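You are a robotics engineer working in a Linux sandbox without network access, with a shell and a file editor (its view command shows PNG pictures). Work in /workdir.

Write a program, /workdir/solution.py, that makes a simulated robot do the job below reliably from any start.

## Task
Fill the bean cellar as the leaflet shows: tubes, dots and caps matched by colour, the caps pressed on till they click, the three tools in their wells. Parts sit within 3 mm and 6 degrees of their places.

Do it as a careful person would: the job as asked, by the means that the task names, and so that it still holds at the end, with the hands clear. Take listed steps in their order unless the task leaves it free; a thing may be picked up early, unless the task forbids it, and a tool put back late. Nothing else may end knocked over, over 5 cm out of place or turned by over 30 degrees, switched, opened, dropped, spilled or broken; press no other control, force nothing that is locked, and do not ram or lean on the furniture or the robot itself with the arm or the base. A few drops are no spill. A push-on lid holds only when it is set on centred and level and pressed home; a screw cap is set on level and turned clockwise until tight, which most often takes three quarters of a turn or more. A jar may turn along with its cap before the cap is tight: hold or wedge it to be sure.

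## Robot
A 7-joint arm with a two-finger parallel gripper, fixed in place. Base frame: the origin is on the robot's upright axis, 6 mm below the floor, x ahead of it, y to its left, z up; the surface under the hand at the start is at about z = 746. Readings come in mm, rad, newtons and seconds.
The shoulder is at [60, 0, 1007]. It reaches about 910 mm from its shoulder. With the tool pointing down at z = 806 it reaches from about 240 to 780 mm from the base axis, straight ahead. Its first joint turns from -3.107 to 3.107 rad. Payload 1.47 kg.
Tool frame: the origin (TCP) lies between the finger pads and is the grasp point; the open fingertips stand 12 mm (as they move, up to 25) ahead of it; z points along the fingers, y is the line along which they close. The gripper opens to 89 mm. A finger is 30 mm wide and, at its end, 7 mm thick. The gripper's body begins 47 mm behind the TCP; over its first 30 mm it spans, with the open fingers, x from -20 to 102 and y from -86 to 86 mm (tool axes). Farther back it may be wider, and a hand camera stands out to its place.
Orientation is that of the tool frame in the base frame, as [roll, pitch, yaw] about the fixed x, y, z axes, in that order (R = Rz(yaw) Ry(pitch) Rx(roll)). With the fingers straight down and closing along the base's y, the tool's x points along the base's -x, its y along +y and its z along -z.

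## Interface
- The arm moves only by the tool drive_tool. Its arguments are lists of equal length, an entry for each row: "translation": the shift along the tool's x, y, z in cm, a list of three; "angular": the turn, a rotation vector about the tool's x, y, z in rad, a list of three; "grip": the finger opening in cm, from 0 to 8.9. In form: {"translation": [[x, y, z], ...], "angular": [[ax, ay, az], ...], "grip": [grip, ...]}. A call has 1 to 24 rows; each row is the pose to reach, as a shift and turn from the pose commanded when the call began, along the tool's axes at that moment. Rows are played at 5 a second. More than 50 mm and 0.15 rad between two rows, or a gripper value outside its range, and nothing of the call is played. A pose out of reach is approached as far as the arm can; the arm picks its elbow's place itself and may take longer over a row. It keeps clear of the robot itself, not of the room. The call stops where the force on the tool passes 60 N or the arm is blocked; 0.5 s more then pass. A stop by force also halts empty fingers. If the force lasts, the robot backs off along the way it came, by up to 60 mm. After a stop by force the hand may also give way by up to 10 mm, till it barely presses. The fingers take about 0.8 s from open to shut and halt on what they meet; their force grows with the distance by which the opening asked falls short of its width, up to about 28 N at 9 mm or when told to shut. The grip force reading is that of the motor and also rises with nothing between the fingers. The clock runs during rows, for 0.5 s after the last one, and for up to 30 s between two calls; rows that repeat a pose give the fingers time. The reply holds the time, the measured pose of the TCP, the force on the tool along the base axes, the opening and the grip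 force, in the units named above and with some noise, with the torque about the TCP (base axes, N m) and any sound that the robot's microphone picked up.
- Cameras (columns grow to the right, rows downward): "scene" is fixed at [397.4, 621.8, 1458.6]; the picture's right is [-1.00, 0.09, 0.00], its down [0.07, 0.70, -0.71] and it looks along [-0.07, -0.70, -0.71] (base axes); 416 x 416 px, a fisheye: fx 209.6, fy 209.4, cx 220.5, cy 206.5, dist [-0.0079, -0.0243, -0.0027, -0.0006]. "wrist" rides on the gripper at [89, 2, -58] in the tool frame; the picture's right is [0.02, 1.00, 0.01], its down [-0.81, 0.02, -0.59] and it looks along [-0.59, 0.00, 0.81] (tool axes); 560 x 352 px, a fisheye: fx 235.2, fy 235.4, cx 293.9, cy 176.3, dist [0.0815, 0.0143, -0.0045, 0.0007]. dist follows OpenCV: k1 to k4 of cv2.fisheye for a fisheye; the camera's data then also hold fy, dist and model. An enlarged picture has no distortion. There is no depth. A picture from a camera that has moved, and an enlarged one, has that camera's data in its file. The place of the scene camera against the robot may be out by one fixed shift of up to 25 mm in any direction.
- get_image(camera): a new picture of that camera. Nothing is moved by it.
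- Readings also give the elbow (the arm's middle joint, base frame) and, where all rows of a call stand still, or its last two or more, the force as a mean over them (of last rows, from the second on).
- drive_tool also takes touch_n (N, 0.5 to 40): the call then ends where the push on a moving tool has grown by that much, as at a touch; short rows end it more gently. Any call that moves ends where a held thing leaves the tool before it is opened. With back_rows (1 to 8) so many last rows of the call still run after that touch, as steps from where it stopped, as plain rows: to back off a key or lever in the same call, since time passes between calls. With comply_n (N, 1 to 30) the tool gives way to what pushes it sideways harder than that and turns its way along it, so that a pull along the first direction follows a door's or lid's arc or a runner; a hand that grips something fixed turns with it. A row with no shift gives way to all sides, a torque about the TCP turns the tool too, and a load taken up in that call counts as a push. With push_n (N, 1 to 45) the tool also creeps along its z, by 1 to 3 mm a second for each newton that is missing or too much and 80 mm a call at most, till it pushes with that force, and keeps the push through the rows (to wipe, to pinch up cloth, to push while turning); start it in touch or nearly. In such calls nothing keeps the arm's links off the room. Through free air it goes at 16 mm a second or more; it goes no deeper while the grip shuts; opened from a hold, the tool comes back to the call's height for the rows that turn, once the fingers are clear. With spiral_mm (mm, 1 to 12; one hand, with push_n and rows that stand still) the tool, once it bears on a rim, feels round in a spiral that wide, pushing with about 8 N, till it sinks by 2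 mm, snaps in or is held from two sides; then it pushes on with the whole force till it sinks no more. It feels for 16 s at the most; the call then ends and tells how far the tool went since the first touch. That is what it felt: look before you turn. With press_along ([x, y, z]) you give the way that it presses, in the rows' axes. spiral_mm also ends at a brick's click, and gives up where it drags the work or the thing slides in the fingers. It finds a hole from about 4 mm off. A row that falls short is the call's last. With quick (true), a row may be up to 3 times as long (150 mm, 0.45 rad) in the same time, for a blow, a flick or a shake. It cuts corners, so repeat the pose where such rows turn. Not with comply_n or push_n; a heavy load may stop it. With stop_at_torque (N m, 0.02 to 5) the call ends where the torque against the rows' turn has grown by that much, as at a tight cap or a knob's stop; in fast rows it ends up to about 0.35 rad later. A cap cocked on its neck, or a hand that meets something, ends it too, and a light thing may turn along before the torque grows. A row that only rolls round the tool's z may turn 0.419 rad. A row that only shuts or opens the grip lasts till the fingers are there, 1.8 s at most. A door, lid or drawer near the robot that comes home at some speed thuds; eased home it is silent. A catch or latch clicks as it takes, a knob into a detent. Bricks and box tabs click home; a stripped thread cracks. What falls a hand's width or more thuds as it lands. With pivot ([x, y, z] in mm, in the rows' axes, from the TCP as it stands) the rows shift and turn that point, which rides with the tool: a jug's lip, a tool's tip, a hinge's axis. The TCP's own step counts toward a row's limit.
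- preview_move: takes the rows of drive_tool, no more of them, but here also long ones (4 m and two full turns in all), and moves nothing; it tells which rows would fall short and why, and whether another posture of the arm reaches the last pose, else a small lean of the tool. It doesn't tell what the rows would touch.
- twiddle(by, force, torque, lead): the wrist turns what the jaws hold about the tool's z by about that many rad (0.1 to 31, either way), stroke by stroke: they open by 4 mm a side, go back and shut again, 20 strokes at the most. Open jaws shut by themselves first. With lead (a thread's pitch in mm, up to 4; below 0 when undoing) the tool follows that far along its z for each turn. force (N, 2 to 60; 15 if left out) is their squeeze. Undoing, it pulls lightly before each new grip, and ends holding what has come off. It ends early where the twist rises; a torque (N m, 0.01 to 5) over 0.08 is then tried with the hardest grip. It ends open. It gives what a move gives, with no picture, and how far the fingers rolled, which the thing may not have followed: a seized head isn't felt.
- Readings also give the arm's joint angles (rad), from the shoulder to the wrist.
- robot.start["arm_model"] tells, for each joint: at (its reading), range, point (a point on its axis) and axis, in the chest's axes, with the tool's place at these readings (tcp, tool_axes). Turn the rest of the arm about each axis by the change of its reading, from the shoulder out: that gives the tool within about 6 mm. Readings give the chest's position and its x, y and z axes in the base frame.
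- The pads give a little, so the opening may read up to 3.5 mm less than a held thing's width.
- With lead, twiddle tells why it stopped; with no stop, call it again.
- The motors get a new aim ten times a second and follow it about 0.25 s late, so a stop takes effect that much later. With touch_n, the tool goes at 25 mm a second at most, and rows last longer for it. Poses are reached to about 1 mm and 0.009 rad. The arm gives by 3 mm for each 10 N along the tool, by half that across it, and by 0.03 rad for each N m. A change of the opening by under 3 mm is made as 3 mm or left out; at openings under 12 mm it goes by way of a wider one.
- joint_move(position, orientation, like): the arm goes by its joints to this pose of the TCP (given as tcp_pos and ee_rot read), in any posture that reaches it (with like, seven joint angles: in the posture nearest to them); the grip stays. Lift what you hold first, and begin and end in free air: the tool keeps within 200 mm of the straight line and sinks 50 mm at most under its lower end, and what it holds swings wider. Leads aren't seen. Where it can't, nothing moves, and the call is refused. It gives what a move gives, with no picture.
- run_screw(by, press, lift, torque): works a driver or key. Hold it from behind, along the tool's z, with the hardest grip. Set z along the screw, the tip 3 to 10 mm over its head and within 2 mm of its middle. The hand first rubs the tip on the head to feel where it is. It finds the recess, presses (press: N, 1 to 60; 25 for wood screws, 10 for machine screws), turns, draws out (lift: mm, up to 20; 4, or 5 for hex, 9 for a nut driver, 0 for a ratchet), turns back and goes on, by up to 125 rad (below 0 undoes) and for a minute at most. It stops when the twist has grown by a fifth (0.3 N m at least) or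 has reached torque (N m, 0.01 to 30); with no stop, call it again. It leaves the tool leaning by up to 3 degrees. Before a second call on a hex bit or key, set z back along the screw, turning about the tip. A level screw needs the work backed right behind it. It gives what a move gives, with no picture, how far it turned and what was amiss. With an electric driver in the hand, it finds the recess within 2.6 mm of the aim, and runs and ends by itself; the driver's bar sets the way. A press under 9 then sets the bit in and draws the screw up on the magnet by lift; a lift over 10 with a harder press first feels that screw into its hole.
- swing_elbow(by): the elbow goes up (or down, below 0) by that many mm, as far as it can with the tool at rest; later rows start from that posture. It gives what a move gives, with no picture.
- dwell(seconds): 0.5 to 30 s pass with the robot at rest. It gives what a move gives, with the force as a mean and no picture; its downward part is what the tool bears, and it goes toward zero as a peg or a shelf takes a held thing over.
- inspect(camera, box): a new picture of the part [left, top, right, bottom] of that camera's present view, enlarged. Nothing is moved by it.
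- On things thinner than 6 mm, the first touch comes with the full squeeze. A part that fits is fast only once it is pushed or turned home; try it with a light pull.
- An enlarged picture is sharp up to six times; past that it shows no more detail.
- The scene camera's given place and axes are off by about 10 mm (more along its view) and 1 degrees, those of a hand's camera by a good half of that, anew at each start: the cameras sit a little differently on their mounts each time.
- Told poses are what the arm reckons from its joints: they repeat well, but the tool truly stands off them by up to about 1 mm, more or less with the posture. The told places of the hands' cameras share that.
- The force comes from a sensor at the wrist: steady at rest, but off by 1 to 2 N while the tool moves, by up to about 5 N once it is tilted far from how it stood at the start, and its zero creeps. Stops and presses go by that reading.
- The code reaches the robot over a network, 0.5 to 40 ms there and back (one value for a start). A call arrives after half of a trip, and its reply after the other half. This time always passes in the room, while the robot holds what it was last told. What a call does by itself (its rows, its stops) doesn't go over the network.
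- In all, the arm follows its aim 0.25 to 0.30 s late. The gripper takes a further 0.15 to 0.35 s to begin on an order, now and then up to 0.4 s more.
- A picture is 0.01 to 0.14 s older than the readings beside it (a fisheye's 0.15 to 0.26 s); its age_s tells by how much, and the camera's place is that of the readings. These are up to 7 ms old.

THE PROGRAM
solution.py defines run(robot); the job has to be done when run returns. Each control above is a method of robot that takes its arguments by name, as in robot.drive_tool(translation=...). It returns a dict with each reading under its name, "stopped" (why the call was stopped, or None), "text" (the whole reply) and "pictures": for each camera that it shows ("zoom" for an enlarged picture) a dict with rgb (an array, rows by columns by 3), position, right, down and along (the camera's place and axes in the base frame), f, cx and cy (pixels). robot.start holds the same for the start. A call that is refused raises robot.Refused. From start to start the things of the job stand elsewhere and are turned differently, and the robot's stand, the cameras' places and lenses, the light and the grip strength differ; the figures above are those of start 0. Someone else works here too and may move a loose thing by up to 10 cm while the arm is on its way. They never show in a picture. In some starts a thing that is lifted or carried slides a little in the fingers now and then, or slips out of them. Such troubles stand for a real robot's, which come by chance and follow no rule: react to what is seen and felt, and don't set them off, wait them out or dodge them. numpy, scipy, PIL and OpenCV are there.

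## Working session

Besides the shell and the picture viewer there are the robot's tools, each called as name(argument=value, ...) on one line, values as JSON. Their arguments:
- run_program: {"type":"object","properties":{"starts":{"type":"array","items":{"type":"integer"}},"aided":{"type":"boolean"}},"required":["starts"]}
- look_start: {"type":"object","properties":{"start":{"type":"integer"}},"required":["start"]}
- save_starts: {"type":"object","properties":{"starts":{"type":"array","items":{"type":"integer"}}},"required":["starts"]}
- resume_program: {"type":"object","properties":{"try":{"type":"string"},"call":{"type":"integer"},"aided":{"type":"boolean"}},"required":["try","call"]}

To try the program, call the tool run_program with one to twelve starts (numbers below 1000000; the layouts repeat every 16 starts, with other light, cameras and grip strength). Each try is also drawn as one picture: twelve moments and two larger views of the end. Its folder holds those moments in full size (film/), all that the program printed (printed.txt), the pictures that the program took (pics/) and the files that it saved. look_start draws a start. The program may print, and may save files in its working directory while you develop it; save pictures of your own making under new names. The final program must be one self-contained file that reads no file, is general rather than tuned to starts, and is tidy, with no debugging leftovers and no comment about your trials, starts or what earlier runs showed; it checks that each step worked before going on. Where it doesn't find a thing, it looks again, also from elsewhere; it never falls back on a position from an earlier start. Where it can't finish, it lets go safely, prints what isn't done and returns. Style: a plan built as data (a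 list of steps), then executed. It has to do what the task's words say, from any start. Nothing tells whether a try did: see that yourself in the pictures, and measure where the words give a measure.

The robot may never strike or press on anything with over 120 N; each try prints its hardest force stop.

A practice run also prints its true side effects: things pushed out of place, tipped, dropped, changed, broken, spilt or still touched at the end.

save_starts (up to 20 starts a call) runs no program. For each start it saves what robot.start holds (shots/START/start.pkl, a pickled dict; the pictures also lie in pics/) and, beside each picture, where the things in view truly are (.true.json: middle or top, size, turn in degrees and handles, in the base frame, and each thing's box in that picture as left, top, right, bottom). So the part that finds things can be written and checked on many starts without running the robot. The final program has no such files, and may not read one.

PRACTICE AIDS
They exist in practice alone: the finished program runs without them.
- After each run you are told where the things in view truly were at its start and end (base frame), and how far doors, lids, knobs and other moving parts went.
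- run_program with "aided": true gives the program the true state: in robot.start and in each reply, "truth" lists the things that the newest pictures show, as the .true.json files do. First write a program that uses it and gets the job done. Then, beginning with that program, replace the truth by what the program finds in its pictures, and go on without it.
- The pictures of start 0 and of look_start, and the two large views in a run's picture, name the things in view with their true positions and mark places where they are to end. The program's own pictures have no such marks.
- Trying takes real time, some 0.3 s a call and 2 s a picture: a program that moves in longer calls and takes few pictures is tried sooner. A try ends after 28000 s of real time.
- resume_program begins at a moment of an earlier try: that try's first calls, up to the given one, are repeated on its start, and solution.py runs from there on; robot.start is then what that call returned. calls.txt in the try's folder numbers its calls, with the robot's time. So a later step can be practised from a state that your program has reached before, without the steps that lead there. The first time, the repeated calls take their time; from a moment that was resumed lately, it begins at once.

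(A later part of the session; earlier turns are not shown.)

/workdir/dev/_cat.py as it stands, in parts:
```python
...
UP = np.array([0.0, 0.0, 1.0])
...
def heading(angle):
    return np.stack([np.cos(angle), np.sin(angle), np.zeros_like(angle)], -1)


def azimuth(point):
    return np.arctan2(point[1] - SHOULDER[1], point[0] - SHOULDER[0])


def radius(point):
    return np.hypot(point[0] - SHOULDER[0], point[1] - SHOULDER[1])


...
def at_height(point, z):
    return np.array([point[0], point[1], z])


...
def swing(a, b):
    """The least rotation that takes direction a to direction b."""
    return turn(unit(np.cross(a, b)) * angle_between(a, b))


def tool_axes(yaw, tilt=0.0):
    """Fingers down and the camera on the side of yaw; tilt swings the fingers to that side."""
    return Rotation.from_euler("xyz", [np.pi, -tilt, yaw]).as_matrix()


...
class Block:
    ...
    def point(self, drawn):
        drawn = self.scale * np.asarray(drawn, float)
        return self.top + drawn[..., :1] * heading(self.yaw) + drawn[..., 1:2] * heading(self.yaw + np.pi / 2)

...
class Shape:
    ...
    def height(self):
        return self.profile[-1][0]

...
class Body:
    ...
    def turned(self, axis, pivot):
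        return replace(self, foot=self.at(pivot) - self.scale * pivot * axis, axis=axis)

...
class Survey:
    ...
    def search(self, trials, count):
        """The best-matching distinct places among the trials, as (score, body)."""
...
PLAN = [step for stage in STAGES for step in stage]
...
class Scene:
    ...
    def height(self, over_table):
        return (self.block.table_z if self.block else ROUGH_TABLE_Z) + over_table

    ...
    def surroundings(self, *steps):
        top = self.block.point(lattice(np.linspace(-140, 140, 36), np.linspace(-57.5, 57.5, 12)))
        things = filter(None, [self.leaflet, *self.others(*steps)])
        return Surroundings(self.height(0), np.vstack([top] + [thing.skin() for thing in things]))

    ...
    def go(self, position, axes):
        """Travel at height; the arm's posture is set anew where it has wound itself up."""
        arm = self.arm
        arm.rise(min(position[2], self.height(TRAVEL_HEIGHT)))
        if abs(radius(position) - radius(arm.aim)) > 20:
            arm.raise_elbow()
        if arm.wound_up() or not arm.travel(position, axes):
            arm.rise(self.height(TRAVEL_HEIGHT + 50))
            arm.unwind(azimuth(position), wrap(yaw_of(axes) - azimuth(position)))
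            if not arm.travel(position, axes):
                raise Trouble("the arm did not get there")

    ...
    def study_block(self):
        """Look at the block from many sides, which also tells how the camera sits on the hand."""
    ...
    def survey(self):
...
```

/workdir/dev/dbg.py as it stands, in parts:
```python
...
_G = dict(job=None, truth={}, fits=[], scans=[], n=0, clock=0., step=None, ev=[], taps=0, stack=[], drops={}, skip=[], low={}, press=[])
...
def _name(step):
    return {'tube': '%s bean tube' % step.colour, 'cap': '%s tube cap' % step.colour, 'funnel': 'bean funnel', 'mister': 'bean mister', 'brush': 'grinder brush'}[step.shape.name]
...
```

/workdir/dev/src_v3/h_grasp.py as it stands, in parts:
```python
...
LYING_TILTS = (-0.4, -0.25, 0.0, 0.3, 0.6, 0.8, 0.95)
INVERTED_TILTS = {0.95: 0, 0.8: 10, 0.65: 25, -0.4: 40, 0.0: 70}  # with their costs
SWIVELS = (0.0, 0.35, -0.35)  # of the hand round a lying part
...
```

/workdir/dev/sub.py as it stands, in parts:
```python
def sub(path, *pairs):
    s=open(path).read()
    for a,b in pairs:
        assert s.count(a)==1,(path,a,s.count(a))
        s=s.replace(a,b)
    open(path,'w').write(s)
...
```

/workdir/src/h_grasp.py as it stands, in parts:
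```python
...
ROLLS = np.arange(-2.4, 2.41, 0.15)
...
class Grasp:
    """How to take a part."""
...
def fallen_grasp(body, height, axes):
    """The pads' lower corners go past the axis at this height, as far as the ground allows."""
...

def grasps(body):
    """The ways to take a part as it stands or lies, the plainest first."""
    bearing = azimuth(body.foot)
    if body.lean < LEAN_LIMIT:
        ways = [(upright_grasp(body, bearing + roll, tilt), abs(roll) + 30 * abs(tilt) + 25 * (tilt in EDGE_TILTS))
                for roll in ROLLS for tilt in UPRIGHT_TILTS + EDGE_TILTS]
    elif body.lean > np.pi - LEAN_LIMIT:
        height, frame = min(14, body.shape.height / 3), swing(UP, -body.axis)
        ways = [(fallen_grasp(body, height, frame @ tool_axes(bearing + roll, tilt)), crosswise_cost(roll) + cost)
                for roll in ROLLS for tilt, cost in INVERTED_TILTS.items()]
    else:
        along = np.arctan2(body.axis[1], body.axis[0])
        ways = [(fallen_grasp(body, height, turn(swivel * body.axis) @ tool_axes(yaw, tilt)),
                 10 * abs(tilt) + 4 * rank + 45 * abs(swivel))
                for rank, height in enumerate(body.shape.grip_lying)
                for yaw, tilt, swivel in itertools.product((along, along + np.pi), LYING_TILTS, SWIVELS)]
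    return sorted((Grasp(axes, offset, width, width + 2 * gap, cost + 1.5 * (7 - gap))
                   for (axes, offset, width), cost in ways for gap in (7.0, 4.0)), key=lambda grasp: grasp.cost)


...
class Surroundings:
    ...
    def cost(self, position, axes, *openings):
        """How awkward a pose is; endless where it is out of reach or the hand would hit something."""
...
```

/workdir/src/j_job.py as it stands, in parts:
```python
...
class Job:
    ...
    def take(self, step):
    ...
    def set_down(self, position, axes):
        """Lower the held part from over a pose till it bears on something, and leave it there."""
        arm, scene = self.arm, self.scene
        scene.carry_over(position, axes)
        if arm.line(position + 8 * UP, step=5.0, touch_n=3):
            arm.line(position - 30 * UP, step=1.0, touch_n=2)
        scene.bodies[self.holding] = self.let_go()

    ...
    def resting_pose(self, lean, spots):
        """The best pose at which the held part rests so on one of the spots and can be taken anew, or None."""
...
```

run_program(starts=[161,162,163,167,169], aided=true)

```text
start 161: the program ran to its end; ended at 976 s after 460 calls; force stops 0; side effects: none; picture: runs/037_start161/film.png
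truly, at the start (base frame, mm): bean cellar block middle [482.0, 363.0, 761.0], turned 48.0 degrees; red bean tube middle [662.0, 164.0, 790.0], turned -11.0 degrees; orange bean tube middle [216.0, 691.0, 785.0], turned 48.0 degrees; yellow bean tube middle [612.0, 205.0, 790.0], turned -35.0 degrees; green bean tube middle [617.0, 110.0, 790.0], turned -131.0 degrees; blue bean tube middle [567.0, 152.0, 790.0], turned 113.0 degrees; purple bean tube middle [667.0, 68.0, 790.0], turned 166.0 degrees; bean funnel middle [221.0, 497.0, 776.0], turned 140.0 degrees; grinder brush middle [685.0, 269.0, 788.0], turned 90.0 degrees; red tube cap middle [308.0, 561.0, 766.0], turned -7.0 degrees; orange tube cap middle [295.0, 640.0, 766.0], turned 6.0 degrees; yellow tube cap middle [251.0, 591.0, 766.0], turned 77.0 degrees; green tube cap middle [325.0, 511.0, 766.0], turned 142.0 degrees; blue tube cap middle [373.0, 540.0, 766.0], turned 84.0 degrees; purple tube cap middle [347.0, 611.0, 766.0], turned -147.0 degrees
truly, at the end (base frame, mm): bean cellar block middle [482.0, 363.0, 761.0], turned 48.0 degrees; red bean tube middle [387.0, 297.0, 797.0], turned 31.0 degrees; orange bean tube middle [417.0, 332.0, 797.0], turned 19.0 degrees; yellow bean tube middle [612.0, 205.0, 790.0], turned -35.0 degrees; green bean tube middle [617.0, 110.0, 790.0], turned -131.0 degrees; blue bean tube middle [567.0, 152.0, 790.0], turned 113.0 degrees; purple bean tube middle [667.0, 68.0, 790.0], turned 166.0 degrees; bean funnel middle [221.0, 498.0, 776.0], turned 140.0 degrees; red tube cap middle [307.0, 562.0, 766.0], turned 132.0 degrees; orange tube cap middle [296.0, 641.0, 766.0], turned 152.0 degrees; yellow tube cap middle [251.0, 592.0, 766.0], turned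 77.0 degrees; green tube cap middle [325.0, 511.0, 766.0], turned 142.0 degrees; blue tube cap middle [373.0, 540.0, 766.0], turned 84.0 degrees; purple tube cap middle [347.0, 612.0, 766.0], turned -147.0 degrees; tube cap board middle [275.0, 549.0, 749.0], turned 134.0 degrees; bean cellar leaflet middle [653.0, 684.0, 873.0], turned -32.0 degrees
prep 102 <run_path>._hook.<locals>.new() argument after * must be an iterable, not NoneType
PREPARED 108
158 red cap: held like this, there is no room for the hand at its place
200 roll ut -2.19>-1.98 hub [-11.   1.  15.] [300. 568. 779.]/165 T[298 569 780]/178
208 roll ut -1.98>-2.03 hub [-9.  1. 13.] [296. 568. 784.]/168 T[294 568 782]/179
174 red cap: held like this, there is no room for the hand at its place
234 roll ut -2.18>-2.39 hub [-11.  -0.  19.] [460. 298. 805.]/171 T[461 298 807]/179
223 orange cap: held like this, there is no room for the hand at its place
279 roll ut -2.20>-2.20 hub [-9.  0. 18.] [295. 639. 785.]/180 T[297 638 785]/180
279 roll ut -2.20>-2.20 hub [-9.  0. 18.] [295. 639. 785.]/180 T[297 638 785]/180
247 orange cap: held like this, there is no room for the hand at its place
285 red cap: held like this, there is no room for the hand at its place
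315 red cap: held like this, there is no room for the hand at its place
378 roll ut -2.19>-2.19 hub [-9.  0. 18.] [296. 641. 786.]/180 T[297 640 785]/180
378 roll ut -2.19>-2.19 hub [-9.  0. 18.] [296. 641. 786.]/180 T[297 640 785]/180
346 orange cap: held like this, there is no room for the hand at its place
416 roll ut -2.20>-2.20 hub [-9.  0. 18.] [296. 641. 786.]/180 T[297 640 786]/180
416 roll ut -2.20>-2.20 hub [-9.  0. 18.] [296. 641. 786.]/180 T[297 640 786]/180
384 orange cap: held like this, there is no room for the hand at its place
422 red cap: held like this, there is no room for the hand at its place
Not done: red cap, orange cap
swings 11 missed taps 0 snaps [] real 1311 cpu 125 208:slid 8 ; 216:slid 9 ; 241:slid 7 ; 250:jm ; 255:FLIP ; 260:jm ; 261:jm ; 262:jm ; 264:jm ; 361:FLIP ; 363:jm ; 364:jm ; 365:jm ; 367:jm ; 391:FLIP ; 396:jm ; 397:jm ; 398:jm ; 400:jm ; 418:FLIP ; 420:OOR: row 4 (row 4: the arm is stretched; sho ; 422:FLIP ; 423:OOR: row 2 (row 2: the arm is stretched; sho ; 425:OOR: row 1 (r

start 162: the program ran to its end; ended at 1131 s after 516 calls; force stops 3, the hardest at 92 N; side effects: none; picture: runs/037_start162/film.png
truly, at the start (base frame, mm): bean cellar block middle [396.0, 279.0, 753.0], turned 55.0 degrees; red bean tube middle [344.0, 499.0, 781.0], turned -87.0 degrees; orange bean tube middle [205.0, 532.0, 781.0], turned -157.0 degrees; yellow bean tube middle [252.0, 490.0, 781.0], turned -28.0 degrees; green bean tube middle [297.0, 541.0, 781.0], turned -177.0 degrees; blue bean tube middle [299.0, 449.0, 781.0], turned -133.0 degrees; purple bean tube middle [250.0, 583.0, 781.0], turned -40.0 degrees; bean funnel middle [720.0, 125.0, 767.0], turned 74.0 degrees; grinder brush middle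 [227.0, 390.0, 779.0], turned 43.0 degrees; red tube cap middle [613.0, -14.0, 757.0], turned 77.0 degrees; orange tube cap middle [650.0, 51.0, 757.0], turned -61.0 degrees; yellow tube cap middle [623.0, 91.0, 757.0], turned -24.0 degrees; green tube cap middle [652.0, -42.0, 757.0], turned 80.0 degrees; blue tube cap middle [585.0, 40.0, 757.0], turned -24.0 degrees; purple tube cap middle [690.0, 14.0, 757.0], turned 32.0 degrees; tube cap board middle [675.0, 68.0, 741.0], turned -38.0 degrees
truly, at the end (base frame, mm): bean cellar block middle [396.0, 279.0, 753.0], turned 55.0 degrees; red bean tube middle [312.0, 205.0, 787.0], turned -98.0 degrees; orange bean tube middle [337.0, 241.0, 787.0], turned 160.0 degrees; yellow bean tube middle [252.0, 490.0, 781.0], turned -28.0 degrees; green bean tube middle [297.0, 541.0, 781.0], turned -177.0 degrees; blue bean tube middle [299.0, 449.0, 781.0], turned -133.0 degrees; purple bean tube middle [250.0, 583.0, 781.0], turned -40.0 degrees; bean funnel middle [721.0, 123.0, 767.0], turned 75.0 degrees; grinder brush middle [227.0, 390.0, 779.0], turned 43.0 degrees; red tube cap middle [595.0, -9.0, 757.0], turned -54.0 degrees; orange tube cap middle [337.0, 241.0, 827.0], turned 19.0 degrees; yellow tube cap middle [625.0, 87.0, 757.0], turned -23.0 degrees; green tube cap middle [656.0, -45.0, 757.0], turned 81.0 degrees; blue tube cap middle [587.0, 37.0, 757.0], turned -24.0 degrees; purple tube cap middle [693.0, 11.0, 757.0], turned 33.0 degrees; tube cap board middle [677.0, 65.0, 741.0], turned -37.0 degrees
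PREPARED 107
175 roll ut -2.19>-1.98 hub [-9. -0. 15.] [653.  47. 773.]/165 T[654  46 774]/179
183 roll ut -1.98>-2.37 hub [-7. -0. 16.] [658.  43. 775.]/173 T[657  44 774]/179
164 red cap: held like this, there is no room for the hand at its place
220 roll ut -2.19>-1.82 hub [-8. -0. 10.] [649.  58. 798.]/135 T[649  58 798]/135
227 roll ut -1.82>-1.41 hub [-9. -0.  9.] [606.  -7. 780.]/132 T[605  -7 780]/132
196 red cap: held like this, there is no room for the hand at its place
252 roll ut -2.20>-1.63 hub [-12.   0.   9.] [529. 232. 757.]/145 T[529 232 761]/142
260 roll ut -1.63>-1.57 hub [-9.  0.  7.] [529. 224. 769.]/142 T[529 223 770]/142
240 orange cap: held like this, there is no room for the hand at its place
300 roll ut -2.19>-2.00 hub [-9. -0. 17.] [530. 219. 763.]/166 T[530 218 762]/167
308 roll ut -2.00>-1.06 hub [-10.  -0.   7.] [530. 213. 784.]/102 T[530 212 785]/103
274 orange cap: held like this, there is no room for the hand at its place
347 roll ut -2.19>-1.71 hub [-10.  -0.  10.] [599.  -8. 775.]/149 T[598  -8 777]/147
355 roll ut -1.71>-1.62 hub [-8. -0.  7.] [591.  -6. 780.]/144 T[591  -6 781]/144
321 red cap: held like this, there is no room for the hand at its place
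404 roll ut -2.19>-2.39 hub [-15.  -1.  13.] [588.  -1. 789.]/173 T[588  -3 792]/180
378 red cap: held like this, there is no room for the hand at its place
489 roll ut -2.19>-1.84 hub [-8. -0. 10.] [656.  44. 776.]/157 T[655  44 777]/157
496 roll ut -1.84>-1.45 hub [-9. -0.  8.] [649.  52. 777.]/135 T[649  52 778]/135
464 red cap: held like this, there is no room for the hand at its place
Not done: red cap
swings 8 missed taps 0 snaps [-1] real 1827 cpu 131 111:jm ; 112:jm ; 113:jm ; 115:jm ; 183:slid 8 ; 190:slid 7 ; 225:stopped in row 21: the force on the tool pas ; 227:slid 12 ; 234:slid 3 ; 243:jm ; 260:slid 12 ; 268:slid 7 ; 277:jm ; 308:slid 7 ; 314:stopped in row 24: the force on the tool pas ; 316:slid 10 ; 324:jm ; 355:slid 11 ; 358:REFUSED joint_move ; 358:jm ; 359:jm ; 3

start 163: the program ran to its end; ended at 1025 s after 476 calls; force stops 2, the hardest at 67 N; side effects: none; picture: runs/037_start163/film.png
truly, at the start (base frame, mm): bean cellar block middle [473.0, -124.0, 765.0], turned -15.0 degrees; red bean tube middle [554.0, 202.0, 796.0], turned -70.0 degrees; orange bean tube middle [458.0, 285.0, 790.0], turned -145.0 degrees; yellow bean tube middle [474.0, 141.0, 796.0], turned 42.0 degrees; green bean tube middle [609.0, 93.0, 790.0], turned -40.0 degrees; blue bean tube middle [547.0, 134.0, 796.0], turned 19.0 degrees; purple bean tube middle [467.0, 72.0, 796.0], turned 0.0 degrees; bean funnel middle [577.0, -424.0, 781.0], turned -107.0 degrees; bean mister middle [530.0, 286.0, 783.0], turned -85.0 degrees; grinder brush middle [369.0, 97.0, 793.0], turned -128.0 degrees; red tube cap middle [488.0, -326.0, 770.0], turned 167.0 degrees; orange tube cap middle [448.0, -467.0, 770.0], turned 22.0 degrees;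 yellow tube cap middle [371.0, -488.0, 770.0], turned -41.0 degrees; green tube cap middle [380.0, -418.0, 770.0], turned 67.0 degrees; blue tube cap middle [423.0, -321.0, 770.0], turned -71.0 degrees; purple tube cap middle [477.0, -403.0, 770.0], turned 74.0 degrees
truly, at the end (base frame, mm): bean cellar block middle [473.0, -124.0, 765.0], turned -15.0 degrees; red bean tube middle [365.0, -64.0, 803.0], turned -125.0 degrees; orange bean tube middle [412.0, -77.0, 803.0], turned 164.0 degrees; yellow bean tube middle [474.0, 140.0, 796.0], turned 42.0 degrees; green bean tube middle [609.0, 93.0, 790.0], turned -40.0 degrees; blue bean tube middle [547.0, 133.0, 796.0], turned 19.0 degrees; purple bean tube middle [467.0, 72.0, 796.0], turned 0.0 degrees; bean funnel middle [572.0, -449.0, 781.0], turned -101.0 degrees; bean mister middle [530.0, 286.0, 783.0], turned -85.0 degrees; grinder brush middle [369.0, 97.0, 793.0], turned -128.0 degrees; red tube cap middle [504.0, -320.0, 762.0], turned -173.0 degrees; orange tube cap middle [412.0, -77.0, 846.0], turned -2.0 degrees; yellow tube cap middle [367.0, -522.0, 770.0], turned -40.0 degrees; green tube cap middle [375.0, -447.0, 770.0], turned 68.0 degrees; blue tube cap middle [417.0, -350.0, 770.0], turned -70.0 degrees; purple tube cap middle [472.0, -431.0, 770.0], turned 75.0 degrees
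PREPARED 115
176 roll ut -2.19>-1.56 hub [-10.  -0.   6.] [ 487. -325.  789.]/141 T[ 486 -326  792]/140
165 red cap: something was in the way
189 red cap: held like this, there is no room for the hand at its place
208 roll ut -2.19>-2.42 hub [-12.   0.   9.] [ 395. -256.  770.]/170 T[ 392 -256  771]/175
197 orange cap: held like this, there is no room for the hand at its place
259 roll ut -2.19>-2.42 hub [-15.  -0.  20.] [ 439. -473.  778.]/170 T[ 440 -472  788]/179
229 orange cap: held like this, there is no room for the hand at its place
326 roll ut -2.24>-2.51 hub [ 0.  0. 16.] [ 485. -338.  790.]/164 T[ 485 -338  788]/174
277 red cap: held like this, there is no room for the hand at its place
345 red cap: something was in the way
394 roll ut -2.15>-0.69 hub [-17.   0.  13.] [ 500. -321.  770.]/91 T[ 499 -322  785]/88
445 roll ut -2.19>-1.23 hub [-12.   0.   7.] [ 489. -298.  793.]/109 T[ 490 -299  797]/106
453 roll ut -1.23>-1.16 hub [-14.   0.   7.] [455. 293. 795.]/87 T[458 291 800]/88
419 red cap: held like this, there is no room for the hand at its place
Not done: red cap
swings 12 missed taps 1 snaps [1] real 1474 cpu 134 184:slid 14 ; 200:FLIP ; 210:OOR: row 10 (row 10: joint 3, 5 at its end ( ; 212:jm ; 213:jm ; 214:jm ; 216:REFUSED joint_move ; 216:FLIP ; 216:OOR: row 12 (row 12: joint 6 at its end (1 i ; 217:REFUSED joint_move ; 223:slid 18 ; 224:FLIP ; 229:FLIP ; 232:jm ; 233:jm ; 234:jm ; 236:jm ; 266:slid 10 ; 269:REFUSED joint_move ; 269:

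start 167: the program ran to its end; ended at 1186 s after 553 calls; force stops 5, the hardest at 68 N; side effects: none; picture: runs/037_start167/film.png
truly, at the start (base frame, mm): bean cellar block middle [478.0, 323.0, 761.0], turned -58.0 degrees; red bean tube middle [620.0, 35.0, 789.0], turned -172.0 degrees; orange bean tube middle [551.0, 137.0, 789.0], turned -172.0 degrees; yellow bean tube middle [190.0, 635.0, 784.0], turned -128.0 degrees; green bean tube middle [586.0, 86.0, 789.0], turned -14.0 degrees; blue bean tube middle [675.0, 72.0, 789.0], turned 53.0 degrees; purple bean tube middle [641.0, 123.0, 789.0], turned -37.0 degrees; bean funnel middle [266.0, 517.0, 775.0], turned -3.0 degrees; bean mister middle [484.0, 75.0, 782.0], turned -61.0 degrees; grinder brush middle [537.0, -4.0, 787.0], turned -40.0 degrees; red tube cap middle [199.0, 439.0, 766.0], turned 146.0 degrees; orange tube cap middle [227.0, 344.0, 766.0], turned 178.0 degrees; green tube cap middle [239.0, 404.0, 766.0], turned 134.0 degrees; purple tube cap middle [188.0, 393.0, 766.0], turned 15.0 degrees; bean tube board middle [570.0, 75.0, 750.0], turned -56.0 degrees; bean cellar leaflet middle [649.0, 513.0, 875.0], turned -55.0 degrees
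truly, at the end (base frame, mm): bean cellar block middle [478.0, 323.0, 761.0], turned -58.0 degrees; red bean tube middle [444.0, 428.0, 795.0], turned -121.0 degrees; orange bean tube middle [466.0, 392.0, 795.0], turned 126.0 degrees; yellow bean tube middle [190.0, 635.0, 784.0], turned -128.0 degrees; green bean tube middle [586.0, 86.0, 789.0], turned -14.0 degrees; blue bean tube middle [675.0, 72.0, 789.0], turned 53.0 degrees; purple bean tube middle [641.0, 123.0, 789.0], turned -37.0 degrees; bean funnel middle [266.0, 518.0, 775.0], turned -3.0 degrees; bean mister middle [484.0, 75.0, 782.0], turned -61.0 degrees; grinder brush middle [537.0, -4.0, 787.0], turned -40.0 degrees; red tube cap middle [198.0, 438.0, 766.0], turned -60.0 degrees; orange tube cap middle [466.0, 392.0, 834.0], turned 5.0 degrees; green tube cap middle [239.0, 404.0, 766.0], turned 134.0 degrees; blue tube cap middle [139.0, 484.0, 766.0], turned -164.0 degrees; purple tube cap middle [188.0, 391.0, 766.0], turned 15.0 degrees; tube cap board middle [224.0, 460.0, 750.0], turned -36.0 degrees
PREPARED 120
182 roll ut -2.19>-2.33 hub [-14.   0.   8.] [210. 349. 801.]/177 T[210 349 801]/178
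171 red cap: held like this, there is no room for the hand at its place
225 roll ut -2.19>-2.32 hub [-13.   0.   8.] [223. 343. 782.]/175 T[223 344 781]/180
195 red cap: held like this, there is no room for the hand at its place
261 roll ut -2.19>-2.30 hub [-14.   0.   8.] [354. 271. 788.]/162 T[354 271 788]/164
245 orange cap: held like this, there is no room for the hand at its place
301 roll ut -2.19>-2.35 hub [-14.   0.   8.] [210. 348. 803.]/177 T[210 348 803]/177
275 orange cap: held like this, there is no room for the hand at its place
315 red cap: something was in the way
366 roll ut -2.19>-2.19 hub [-9.  0. 18.] [198. 437. 785.]/180 T[198 437 786]/180
366 roll ut -2.19>-2.19 hub [-9.  0. 18.] [198. 437. 785.]/180 T[198 437 786]/180
342 red cap: held like this, there is no room for the hand at its place
415 roll ut -2.19>-2.28 hub [-14.   1.   8.] [213. 345. 805.]/144 T[213 346 805]/146
372 orange cap: it slipped out of the fingers
537 roll ut -2.19>-2.32 hub [-13.   0.   8.] [210. 350. 802.]/178 T[211 350 802]/179
513 red cap: held like this, there is no room for the hand at its place
Not done: red cap
swings 12 missed taps 0 snaps [14] real 1771 cpu 185 187:stopped in row 24: the force on the tool pas ; 189:slid 17 ; 191:FLIP ; 195:FLIP ; 198:jm ; 199:jm ; 200:jm ; 202:jm ; 227:FLIP ; 228:jm ; 229:jm ; 230:jm ; 233:REFUSED joint_move ; 233:FLIP ; 233:OOR: row 12 (row 12: joint 6 at its end (1 i ; 234:REFUSED joint_move ; 239:slid 18 ; 245:FLIP ; 248:jm ; 249:jm ; 250:jm ; 252:j

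start 169: the program ran to its end; ended at 1120 s after 506 calls; force stops 4, the hardest at 73 N; side effects: none; picture: runs/037_start169/film.png
truly, at the start (base frame, mm): bean cellar block middle [406.0, 279.0, 755.0], turned -43.0 degrees; red bean tube middle [597.0, 181.0, 785.0], turned 172.0 degrees; orange bean tube middle [647.0, 135.0, 785.0], turned -115.0 degrees; yellow bean tube middle [647.0, 234.0, 785.0], turned 124.0 degrees; green bean tube middle [382.0, 484.0, 780.0], turned 51.0 degrees; blue bean tube middle [696.0, 188.0, 785.0], turned 55.0 degrees; purple bean tube middle [696.0, 89.0, 785.0], turned -13.0 degrees; bean funnel middle [229.0, 555.0, 770.0], turned -174.0 degrees; bean mister middle [542.0, 98.0, 778.0], turned -3.0 degrees; grinder brush middle [617.0, 28.0, 783.0], turned 169.0 degrees; red tube cap middle [218.0, 432.0, 760.0], turned 147.0 degrees; orange tube cap middle [133.0, 521.0, 760.0], turned -125.0 degrees; yellow tube cap middle [123.0, 424.0, 760.0], turned 28.0 degrees; green tube cap middle [150.0, 375.0, 760.0], turned 0.0 degrees; blue tube cap middle [80.0, 476.0, 760.0], turned -101.0 degrees; purple tube cap middle [162.0, 466.0, 760.0], turned 78.0 degrees
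truly, at the end (base frame, mm): bean cellar block middle [406.0, 279.0, 755.0], turned -43.0 degrees; red bean tube middle [340.0, 380.0, 792.0], turned -153.0 degrees; orange bean tube middle [374.0, 349.0, 792.0], turned -147.0 degrees; yellow bean tube middle [647.0, 234.0, 785.0], turned 124.0 degrees; green bean tube middle [382.0, 484.0, 780.0], turned 51.0 degrees; blue bean tube middle [696.0, 188.0, 785.0], turned 55.0 degrees; purple bean tube middle [696.0, 89.0, 785.0], turned -13.0 degrees; bean funnel middle [229.0, 555.0, 770.0], turned -174.0 degrees; bean mister middle [542.0, 98.0, 778.0], turned -3.0 degrees; grinder brush middle [617.0, 28.0, 783.0], turned 169.0 degrees; red tube cap middle [218.0, 413.0, 760.0], turned 128.0 degrees; orange tube cap middle [99.0, 514.0, 760.0], turned 100.0 degrees; yellow tube cap middle [123.0, 424.0, 760.0], turned 28.0 degrees; green tube cap middle [150.0, 375.0, 760.0], turned 0.0 degrees; blue tube cap middle [80.0, 477.0, 760.0], turned -101.0 degrees; purple tube cap middle [163.0, 465.0, 760.0], turned 77.0 degrees
PREPARED 115
178 roll ut -2.20>-2.38 hub [-18.  -0.   9.] [134. 517. 792.]/179 T[136 516 804]/115
168 red cap: held like this, there is no room for the hand at its place
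193 red cap: it slipped out of the fingers
245 roll ut -2.19>-2.27 hub [-20.   0.  10.] [292. 182. 774.]/169 T[292 182 781]/163
234 orange cap: held like this, there is no room for the hand at its place
260 orange cap: held like this, there is no room for the hand at its place
296 red cap: held like this, there is no room for the hand at its place
363 red cap: it does not show in the fingers
396 orange cap: it does not show in the fingers
439 orange cap: held like this, there is no room for the hand at its place
491 roll ut -2.20>-2.37 hub [-15.   0.   9.] [198. 408. 796.]/162 T[198 409 804]/103
445 red cap: held like this, there is no room for the hand at its place
Not done: red cap, orange cap
swings 9 missed taps 0 snaps [] real 1607 cpu 173 119:jm ; 120:jm ; 121:jm ; 123:jm ; 184:stopped in row 24: the force on the tool pas ; 186:slid 19 ; 193:FLIP ; 196:jm ; 197:jm ; 198:jm ; 200:jm ; 227:REFUSED joint_move ; 227:jm ; 228:jm ; 229:jm ; 232:jm ; 234:stopped in row 24: the held thing left the t ; 251:stopped in row 23: the force on the tool pas ; 253:slid 20 ; 262:F
```

```bash
cd /workdir && python3 - <<'E'
import glob,re
for run in ('036','037'):
    takes=flips=stuck=0
    for f in glob.glob(f'runs/{run}*/trace.txt'):
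        was=False
        for l in open(f):
            takes+=bool(re.search(r'grasp \[ ?-?180\. +-5[45]',l)); stuck+='did not get there' in l
            m=re.search(r'J \[([^]]*)\]',l)
            if m:
                j=list(map(float,m.group(1).split())); now=abs(j[2])>1.57 and j[3]<0; flips+=now and not was; was=now
    print(run,takes,flips,stuck)
import sys,shutil; sys.path.insert(0,'dev')
from sub import *
for f in ('h_grasp','i_scene','j_job'): shutil.copy(f'dev/src_v3/{f}.py','src')
sub('src/h_grasp.py',('INVERTED_TILTS = {0.95: 0, 0.8: 10, 0.65: 25, -0.4: 40, 0.0: 70}','INVERTED_TILTS = {1.05: 0, 0.95: 10, 0.8: 25, 0.65: 35, -0.4: 45, 0.0: 60}'),
('''def grasps(body):''','''def inverted_grasp(body, yaw, tilt):
    """A leaning hand stays back a little, so that the fingertips do not stand out past the part's side."""
    axes = swing(UP, -body.axis) @ tool_axes(yaw, tilt)
    _, offset, width = fallen_grasp(body, min(14, body.shape.height / 3), axes)
    return axes, offset - 3 * np.sin(tilt) * heading(yaw), width


def grasps(body):'''),
('''        height, frame = min(14, body.shape.height / 3), swing(UP, -body.axis)
        ways = [(fallen_grasp(body, height, frame @ tool_axes(bearing + roll, tilt)), 3 * abs(roll) + cost)
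''','''        ways = [(inverted_grasp(body, bearing + roll, tilt), 3 * abs(roll) + cost)
'''))
E
cat > dev/exp9.py <<'E'

def _true(arm, step):
    arm.robot.get_image(camera='wrist')
    return _G['truth'].get(_name(step))
def _work(self):
    sc, arm = self.scene, self.arm
    _G['job'] = self
    sc.study_block(); sc.survey()
    out = []
    for lean, step in zip((1.55, 1.5, 1.6, 1.45, 1.55, 1.5), sorted(PLAN[6:12], key=lambda s: radius(sc.bodies[s].foot))):
        _G['step'] = step
        try:
            body = sc.bodies[step]; sur = sc.surroundings(step); inv = body.turned(-UP, 9); gs = []
            for r in ROLLS:
                a, o, w = inverted_grasp(inv, azimuth(body.foot) + r, 1.05); gs.append(Grasp(a, o + inv.foot - body.foot, w, 48, abs(r)))
            g = min(gs, key=lambda g: g.cost + sur.cost(body.foot + g.offset, g.axes, 48))
            if sur.cost(body.foot + g.offset, g.axes, 48) > 30: out.append('cramped'); continue
            self.choose_grasp = lambda s: g
            self.take(step); del self.choose_grasp
            x = (-70, 0, 70)[len(out) % 3]
            self.set_down(*self.resting_pose(lean, [at_height(sc.block.point((x, -120)), sc.height(0))] if len(out) < 3 else [sc.homes[step]]))
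            arm.robot.dwell(seconds=5); t = _true(arm, step)
            out.append('%d lean %.2f -> %s %s' % (_G['n'], lean, t and t['tilt'], t and (t['centre'] - sc.bodies[step].middle).round()))
        except (Trouble, TypeError) as e:
            out.append('%d %s' % (_G['n'], str(e)[:30])); self.__dict__.pop('choose_grasp', None)
            if arm.held: self.set_down(*self.origin)
    print(*out, sep='; ')
Job.work = _work
Job.remaining = lambda j: []
E
dev/mk.sh dev/exp9.py
```

```text
036 56 31 8
037 39 27 0
2066 solution.py
```

run_program(starts=[162,163,169], aided=true)

```text
start 162: the program ran to its end; ended at 362 s after 168 calls; force stops 0; side effects: none; picture: runs/038_start162/film.png
truly, at the start (base frame, mm): bean cellar block middle [396.0, 279.0, 753.0], turned 55.0 degrees; red bean tube middle [344.0, 499.0, 781.0], turned -87.0 degrees; orange bean tube middle [205.0, 532.0, 781.0], turned -157.0 degrees; yellow bean tube middle [252.0, 490.0, 781.0], turned -28.0 degrees; green bean tube middle [297.0, 541.0, 781.0], turned -177.0 degrees; blue bean tube middle [299.0, 449.0, 781.0], turned -133.0 degrees; purple bean tube middle [250.0, 583.0, 781.0], turned -40.0 degrees; bean funnel middle [720.0, 125.0, 767.0], turned 74.0 degrees; grinder brush middle [227.0, 390.0, 779.0], turned 43.0 degrees; red tube cap middle [613.0, -14.0, 757.0], turned 77.0 degrees; orange tube cap middle [650.0, 51.0, 757.0], turned -61.0 degrees; yellow tube cap middle [623.0, 91.0, 757.0], turned -24.0 degrees; green tube cap middle [652.0, -42.0, 757.0], turned 80.0 degrees; blue tube cap middle [585.0, 40.0, 757.0], turned -24.0 degrees; purple tube cap middle [690.0, 14.0, 757.0], turned 32.0 degrees; tube cap board middle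 [675.0, 68.0, 741.0], turned -38.0 degrees
truly, at the end (base frame, mm): bean cellar block middle [396.0, 279.0, 753.0], turned 55.0 degrees; red bean tube middle [344.0, 499.0, 781.0], turned -87.0 degrees; orange bean tube middle [205.0, 532.0, 781.0], turned -157.0 degrees; yellow bean tube middle [252.0, 490.0, 781.0], turned -28.0 degrees; green bean tube middle [297.0, 541.0, 781.0], turned -177.0 degrees; blue bean tube middle [299.0, 449.0, 781.0], turned -133.0 degrees; purple bean tube middle [250.0, 583.0, 781.0], turned -40.0 degrees; bean funnel middle [720.0, 125.0, 767.0], turned 74.0 degrees; grinder brush middle [227.0, 390.0, 779.0], turned 43.0 degrees; red tube cap middle [522.0, 198.0, 742.0], turned 70.0 degrees; orange tube cap middle [628.0, 75.0, 757.0], turned 16.0 degrees; yellow tube cap middle [533.0, 268.0, 751.0], turned 60.0 degrees; green tube cap middle [634.0, -77.0, 748.0], turned -22.0 degrees; blue tube cap middle [488.0, 152.0, 742.0], turned -165.0 degrees; purple tube cap middle [670.0, 37.0, 757.0], turned -127.0 degrees; tube cap board middle [675.0, 68.0, 741.0], turned -38.0 degrees
55 lean 1.55 -> 180 [32. -5. -7.]; 77 lean 1.50 -> 180 [ 28. -15.  -8.]; 104 lean 1.60 -> 90 [1. 0. 2.]; 125 lean 1.45 -> 180 [-21.  22.  -9.]; 147 lean 1.55 -> 137 [-18. -34. -17.]; 167 lean 1.50 -> 180 [-20.  22.  -8.]
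The bean cellar is filled.
swings 6 missed taps 0 snaps [] real 428 cpu 21 2:jm ; 70:FLIP ; 78:OOR: row 1 (row 1: joint 6 at its end (1 is  ; 79:OOR: row 1 (row 1: joint 5, 6 at its end (1  ; 81:OOR: row 1 (row 1: joint 5, 6 at its end (1  ; 82:jm ; 83:jm ; 83:FLIP ; 84:jm ; 86:jm ; 129:jm

start 163: the program ran to its end; ended at 297 s after 143 calls; force stops 0; side effects: none; picture: runs/038_start163/film.png
truly, at the start (base frame, mm): bean cellar block middle [473.0, -124.0, 765.0], turned -15.0 degrees; red bean tube middle [554.0, 202.0, 796.0], turned -70.0 degrees; orange bean tube middle [458.0, 285.0, 790.0], turned -145.0 degrees; yellow bean tube middle [474.0, 141.0, 796.0], turned 42.0 degrees; green bean tube middle [609.0, 93.0, 790.0], turned -40.0 degrees; blue bean tube middle [547.0, 134.0, 796.0], turned 19.0 degrees; purple bean tube middle [467.0, 72.0, 796.0], turned 0.0 degrees; bean funnel middle [577.0, -424.0, 781.0], turned -107.0 degrees; bean mister middle [530.0, 286.0, 783.0], turned -85.0 degrees; grinder brush middle [369.0, 97.0, 793.0], turned -128.0 degrees; red tube cap middle [488.0, -326.0, 770.0], turned 167.0 degrees; orange tube cap middle [448.0, -467.0, 770.0], turned 22.0 degrees; yellow tube cap middle [371.0, -488.0, 770.0], turned -41.0 degrees; green tube cap middle [380.0, -418.0, 770.0], turned 67.0 degrees; blue tube cap middle [423.0, -321.0, 770.0], turned -71.0 degrees; purple tube cap middle [477.0, -403.0, 770.0], turned 74.0 degrees
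truly, at the end (base frame, mm): bean cellar block middle [473.0, -124.0, 765.0], turned -15.0 degrees; red bean tube middle [554.0, 202.0, 796.0], turned -70.0 degrees; orange bean tube middle [458.0, 285.0, 790.0], turned -145.0 degrees; yellow bean tube middle [474.0, 141.0, 796.0], turned 42.0 degrees; green bean tube middle [609.0, 93.0, 790.0], turned -40.0 degrees; blue bean tube middle [547.0, 134.0, 796.0], turned 19.0 degrees; purple bean tube middle [467.0, 72.0, 796.0], turned 0.0 degrees; bean funnel middle [577.0, -424.0, 781.0], turned -107.0 degrees; bean mister middle [530.0, 286.0, 783.0], turned -85.0 degrees; grinder brush middle [369.0, 97.0, 793.0], turned -128.0 degrees; red tube cap middle [491.0, -286.0, 753.0], turned -129.0 degrees; orange tube cap middle [448.0, -467.0, 770.0], turned 22.0 degrees; yellow tube cap middle [401.0, -477.0, 770.0], turned -171.0 degrees; green tube cap middle [411.0, -245.0, 753.0], turned -111.0 degrees; blue tube cap middle [373.0, -261.0, 753.0], turned 132.0 degrees; purple tube cap middle [449.0, -396.0, 770.0], turned -115.0 degrees
57 lean 1.55 -> 180 [  8. -31. -10.]; 79 lean 1.50 -> 180 [-27.   1. -10.]; 102 lean 1.60 -> 180 [-19. -19. -10.]; 123 lean 1.45 -> 180 [ 27.  10. -11.]; 142 lean 1.55 -> 180 [-25.   7. -10.]; cramped
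The bean cellar is filled.
swings 4 missed taps 0 snaps [] real 368 cpu 18 2:jm ; 33:jm ; 106:jm

start 169: the program ran to its end; ended at 358 s after 168 calls; force stops 0; side effects: none; picture: runs/038_start169/film.png
truly, at the start (base frame, mm): bean cellar block middle [406.0, 279.0, 755.0], turned -43.0 degrees; red bean tube middle [597.0, 181.0, 785.0], turned 172.0 degrees; orange bean tube middle [647.0, 135.0, 785.0], turned -115.0 degrees; yellow bean tube middle [647.0, 234.0, 785.0], turned 124.0 degrees; green bean tube middle [382.0, 484.0, 780.0], turned 51.0 degrees; blue bean tube middle [696.0, 188.0, 785.0], turned 55.0 degrees; purple bean tube middle [696.0, 89.0, 785.0], turned -13.0 degrees; bean funnel middle [229.0, 555.0, 770.0], turned -174.0 degrees; bean mister middle [542.0, 98.0, 778.0], turned -3.0 degrees; grinder brush middle [617.0, 28.0, 783.0], turned 169.0 degrees; red tube cap middle [218.0, 432.0, 760.0], turned 147.0 degrees; orange tube cap middle [133.0, 521.0, 760.0], turned -125.0 degrees; yellow tube cap middle [123.0, 424.0, 760.0], turned 28.0 degrees; green tube cap middle [150.0, 375.0, 760.0], turned 0.0 degrees; blue tube cap middle [80.0, 476.0, 760.0], turned -101.0 degrees; purple tube cap middle [162.0, 466.0, 760.0], turned 78.0 degrees
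truly, at the end (base frame, mm): bean cellar block middle [406.0, 279.0, 755.0], turned -43.0 degrees; red bean tube middle [597.0, 181.0, 785.0], turned 172.0 degrees; orange bean tube middle [647.0, 135.0, 785.0], turned -115.0 degrees; yellow bean tube middle [647.0, 234.0, 785.0], turned 124.0 degrees; green bean tube middle [382.0, 484.0, 780.0], turned 51.0 degrees; blue bean tube middle [696.0, 188.0, 785.0], turned 55.0 degrees; purple bean tube middle [696.0, 89.0, 785.0], turned -13.0 degrees; bean funnel middle [229.0, 555.0, 770.0], turned -174.0 degrees; bean mister middle [542.0, 98.0, 778.0], turned -3.0 degrees; grinder brush middle [617.0, 28.0, 783.0], turned 169.0 degrees; red tube cap middle [374.0, 137.0, 753.0], turned 30.0 degrees; orange tube cap middle [106.0, 552.0, 760.0], turned 67.0 degrees; yellow tube cap middle [337.0, 154.0, 744.0], turned 131.0 degrees; green tube cap middle [242.0, 256.0, 744.0], turned 87.0 degrees; blue tube cap middle [43.0, 462.0, 760.0], turned -138.0 degrees; purple tube cap middle [162.0, 463.0, 769.0], turned 31.0 degrees
55 lean 1.55 -> 180 [-23.  18. -10.]; 76 lean 1.50 -> 180 [ 15. -32.  -9.]; 98 lean 1.60 -> 90 [-1.  0.  0.]; 119 lean 1.45 -> 180 [-36. -12. -11.]; 140 lean 1.55 -> 90 [-2. -1. -1.]; 167 lean 1.50 -> 180 [-25.  29. -10.]
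The bean cellar is filled.
swings 5 missed taps 0 snaps [] real 432 cpu 20 2:jm ; 122:jm ; 133:FLIP ; 144:jm ; 145:jm ; 146:jm ; 149:jm
```

```bash
cd /workdir && ls src dev && wc -l src/* && diff -r src dev/src_v3; cat dev/mk.sh
```

```text
dev:
_cat.py
base0.py
c14.npy
capbias.py
capsets.py
dbg.py
drops.py
exp1.py
exp2.py
exp3.py
exp4.py
exp5.py
exp6.py
exp7.py
exp8.py
exp9.py
final_v1.py
fits.pkl
geo1.py
geo2.py
geo3.py
geo4.py
geo5.py
leaf.py
leaf2.py
leaf3.py
leafrun.py
lib.py
mk.sh
mos.py
scanlib.py
showfit.py
showraw.py
src_v1
src_v2
src_v3
stations.py
stress.py
sub.py
t1.py
t10.py
t11.py
t12.py
t13.py
t14.py
t15.py
t16.py
t17.py
t18.py
t19.py
t2.py
t20.py
t21.py
t21s.py
t22.py
t23.py
t24.py
t25.py
t3.py
t4.py
t5.py
t6.py
t7.py
t8.py
t9.py
tm.sh
tr.sh

src:
a_geometry.py
b_view.py
bw_hand.py
c_block.py
d_shapes.py
e_match.py
ex_leaflet.py
f_fit.py
g_arm.py
h_grasp.py
i_scene.py
j_job.py
  105 src/a_geometry.py
   84 src/b_view.py
   41 src/bw_hand.py
  129 src/c_block.py
  180 src/d_shapes.py
  176 src/e_match.py
   43 src/ex_leaflet.py
  141 src/f_fit.py
  215 src/g_arm.py
  106 src/h_grasp.py
  355 src/i_scene.py
  353 src/j_job.py
 1928 total
diff -r src/d_shapes.py dev/src_v3/d_shapes.py
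15d14
<     blunt_rings: tuple = ()  # edges that show only on the far side, against the background
39c38
< CAP = Shape("cap", ((0, 17.9), (13.2, 17.9), (16.5, 16.25), (18, 0.1)),
---
> CAP = Shape("cap", ((0, 17.9), (12, 17.9), (16.5, 16.25), (18, 0.1)),
42c41
<             blunt_rings=((13.2, 17.9),), fair_match=0.63, max_lean=np.pi, tinted=((9, 13.5), (9, -13.5)))
---
>             fair_match=0.63, max_lean=np.pi, tinted=((9, 8), (9, -8)))
152c151
<         angle = angle + side * grazing
---
>         angle = np.where(side == 0, angle, side * grazing)
154c153
<         return foot + height * axis + size * out, np.where(np.abs(side) < 1, np.cross(axis, out), axis + slope * out)
---
>         return foot + height * axis + size * out, np.where(side == 0, np.cross(axis, out), axis + slope * out)
168c167
<     """Columns of height, radius, angle, share of the grazing angle (-1 or 1 on a flank) and slope for an outline."""
---
>     """Columns of height, radius, angle, flank (-1, 1, or 0 on a ring) and slope for an outline."""
170,173c169,171
<     for ring in shape.rings + shape.blunt_rings:
<         count = max(8, int(2 * np.pi * ring[1] / spacing))
<         rows += [(*ring, 2 * np.pi * way, 1 - 2 * way if ring in shape.blunt_rings else 0, 0)
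<                  for way in (np.arange(count) + 0.5) / count]
---
>     for height, size in shape.rings:
>         count = max(8, int(2 * np.pi * size / spacing))
>         rows += [(height, size, 2 * np.pi * i / count, 0, 0) for i in range(count)]
diff -r src/g_arm.py dev/src_v3/g_arm.py
174c174
<         raised = np.clip(self.joints, -2.9, 2.9)
---
>         raised = np.array(self.joints)
178,183c178,180
<         way, z = azimuth(self.aim) - 0.13 * self.joints[0], self.pose_at(plain)[0][2]
<         if self.wrist_overturned():  # it only turns back with the fingers raised
<             self.travel(polar(way, 560, z), tool_axes(way, 1.3))
<             if self.set_posture(plain):
<                 return
<         self.travel(polar(way, 560, z), tool_axes(way, 0.2))
---
>         tilt = 1.3 if self.wrist_overturned() else 0.3  # an overturned wrist only turns back with the fingers raised
>         way = azimuth(self.aim) - 0.13 * self.joints[0]
>         self.travel(polar(way, 560, self.pose_at(plain)[0][2]), tool_axes(way, tilt))
diff -r src/h_grasp.py dev/src_v3/h_grasp.py
8c8
< INVERTED_TILTS = {1.05: 0, 0.95: 10, 0.8: 25, 0.65: 35, -0.4: 45, 0.0: 60}  # with their costs
---
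> INVERTED_TILTS = {0.95: 0, 0.8: 10, 0.65: 25, -0.4: 40, 0.0: 70}  # with their costs
50,56d49
< def inverted_grasp(body, yaw, tilt):
<     """A leaning hand stays back a little, so that the fingertips do not stand out past the part's side."""
<     axes = swing(UP, -body.axis) @ tool_axes(yaw, tilt)
<     _, offset, width = fallen_grasp(body, min(14, body.shape.height / 3), axes)
<     return axes, offset - 3 * np.sin(tilt) * heading(yaw), width
< 
< 
64c57,58
<         ways = [(inverted_grasp(body, bearing + roll, tilt), 3 * abs(roll) + cost)
---
>         height, frame = min(14, body.shape.height / 3), swing(UP, -body.axis)
>         ways = [(fallen_grasp(body, height, frame @ tool_axes(bearing + roll, tilt)), 3 * abs(roll) + cost)
#!/bin/bash
cd /workdir
if [ "$1" = final ]; then cat src/*.py > solution.py; else cat src/*.py dev/dbg.py $1 > solution.py; fi
python3 -m py_compile solution.py && wc -l solution.py
```

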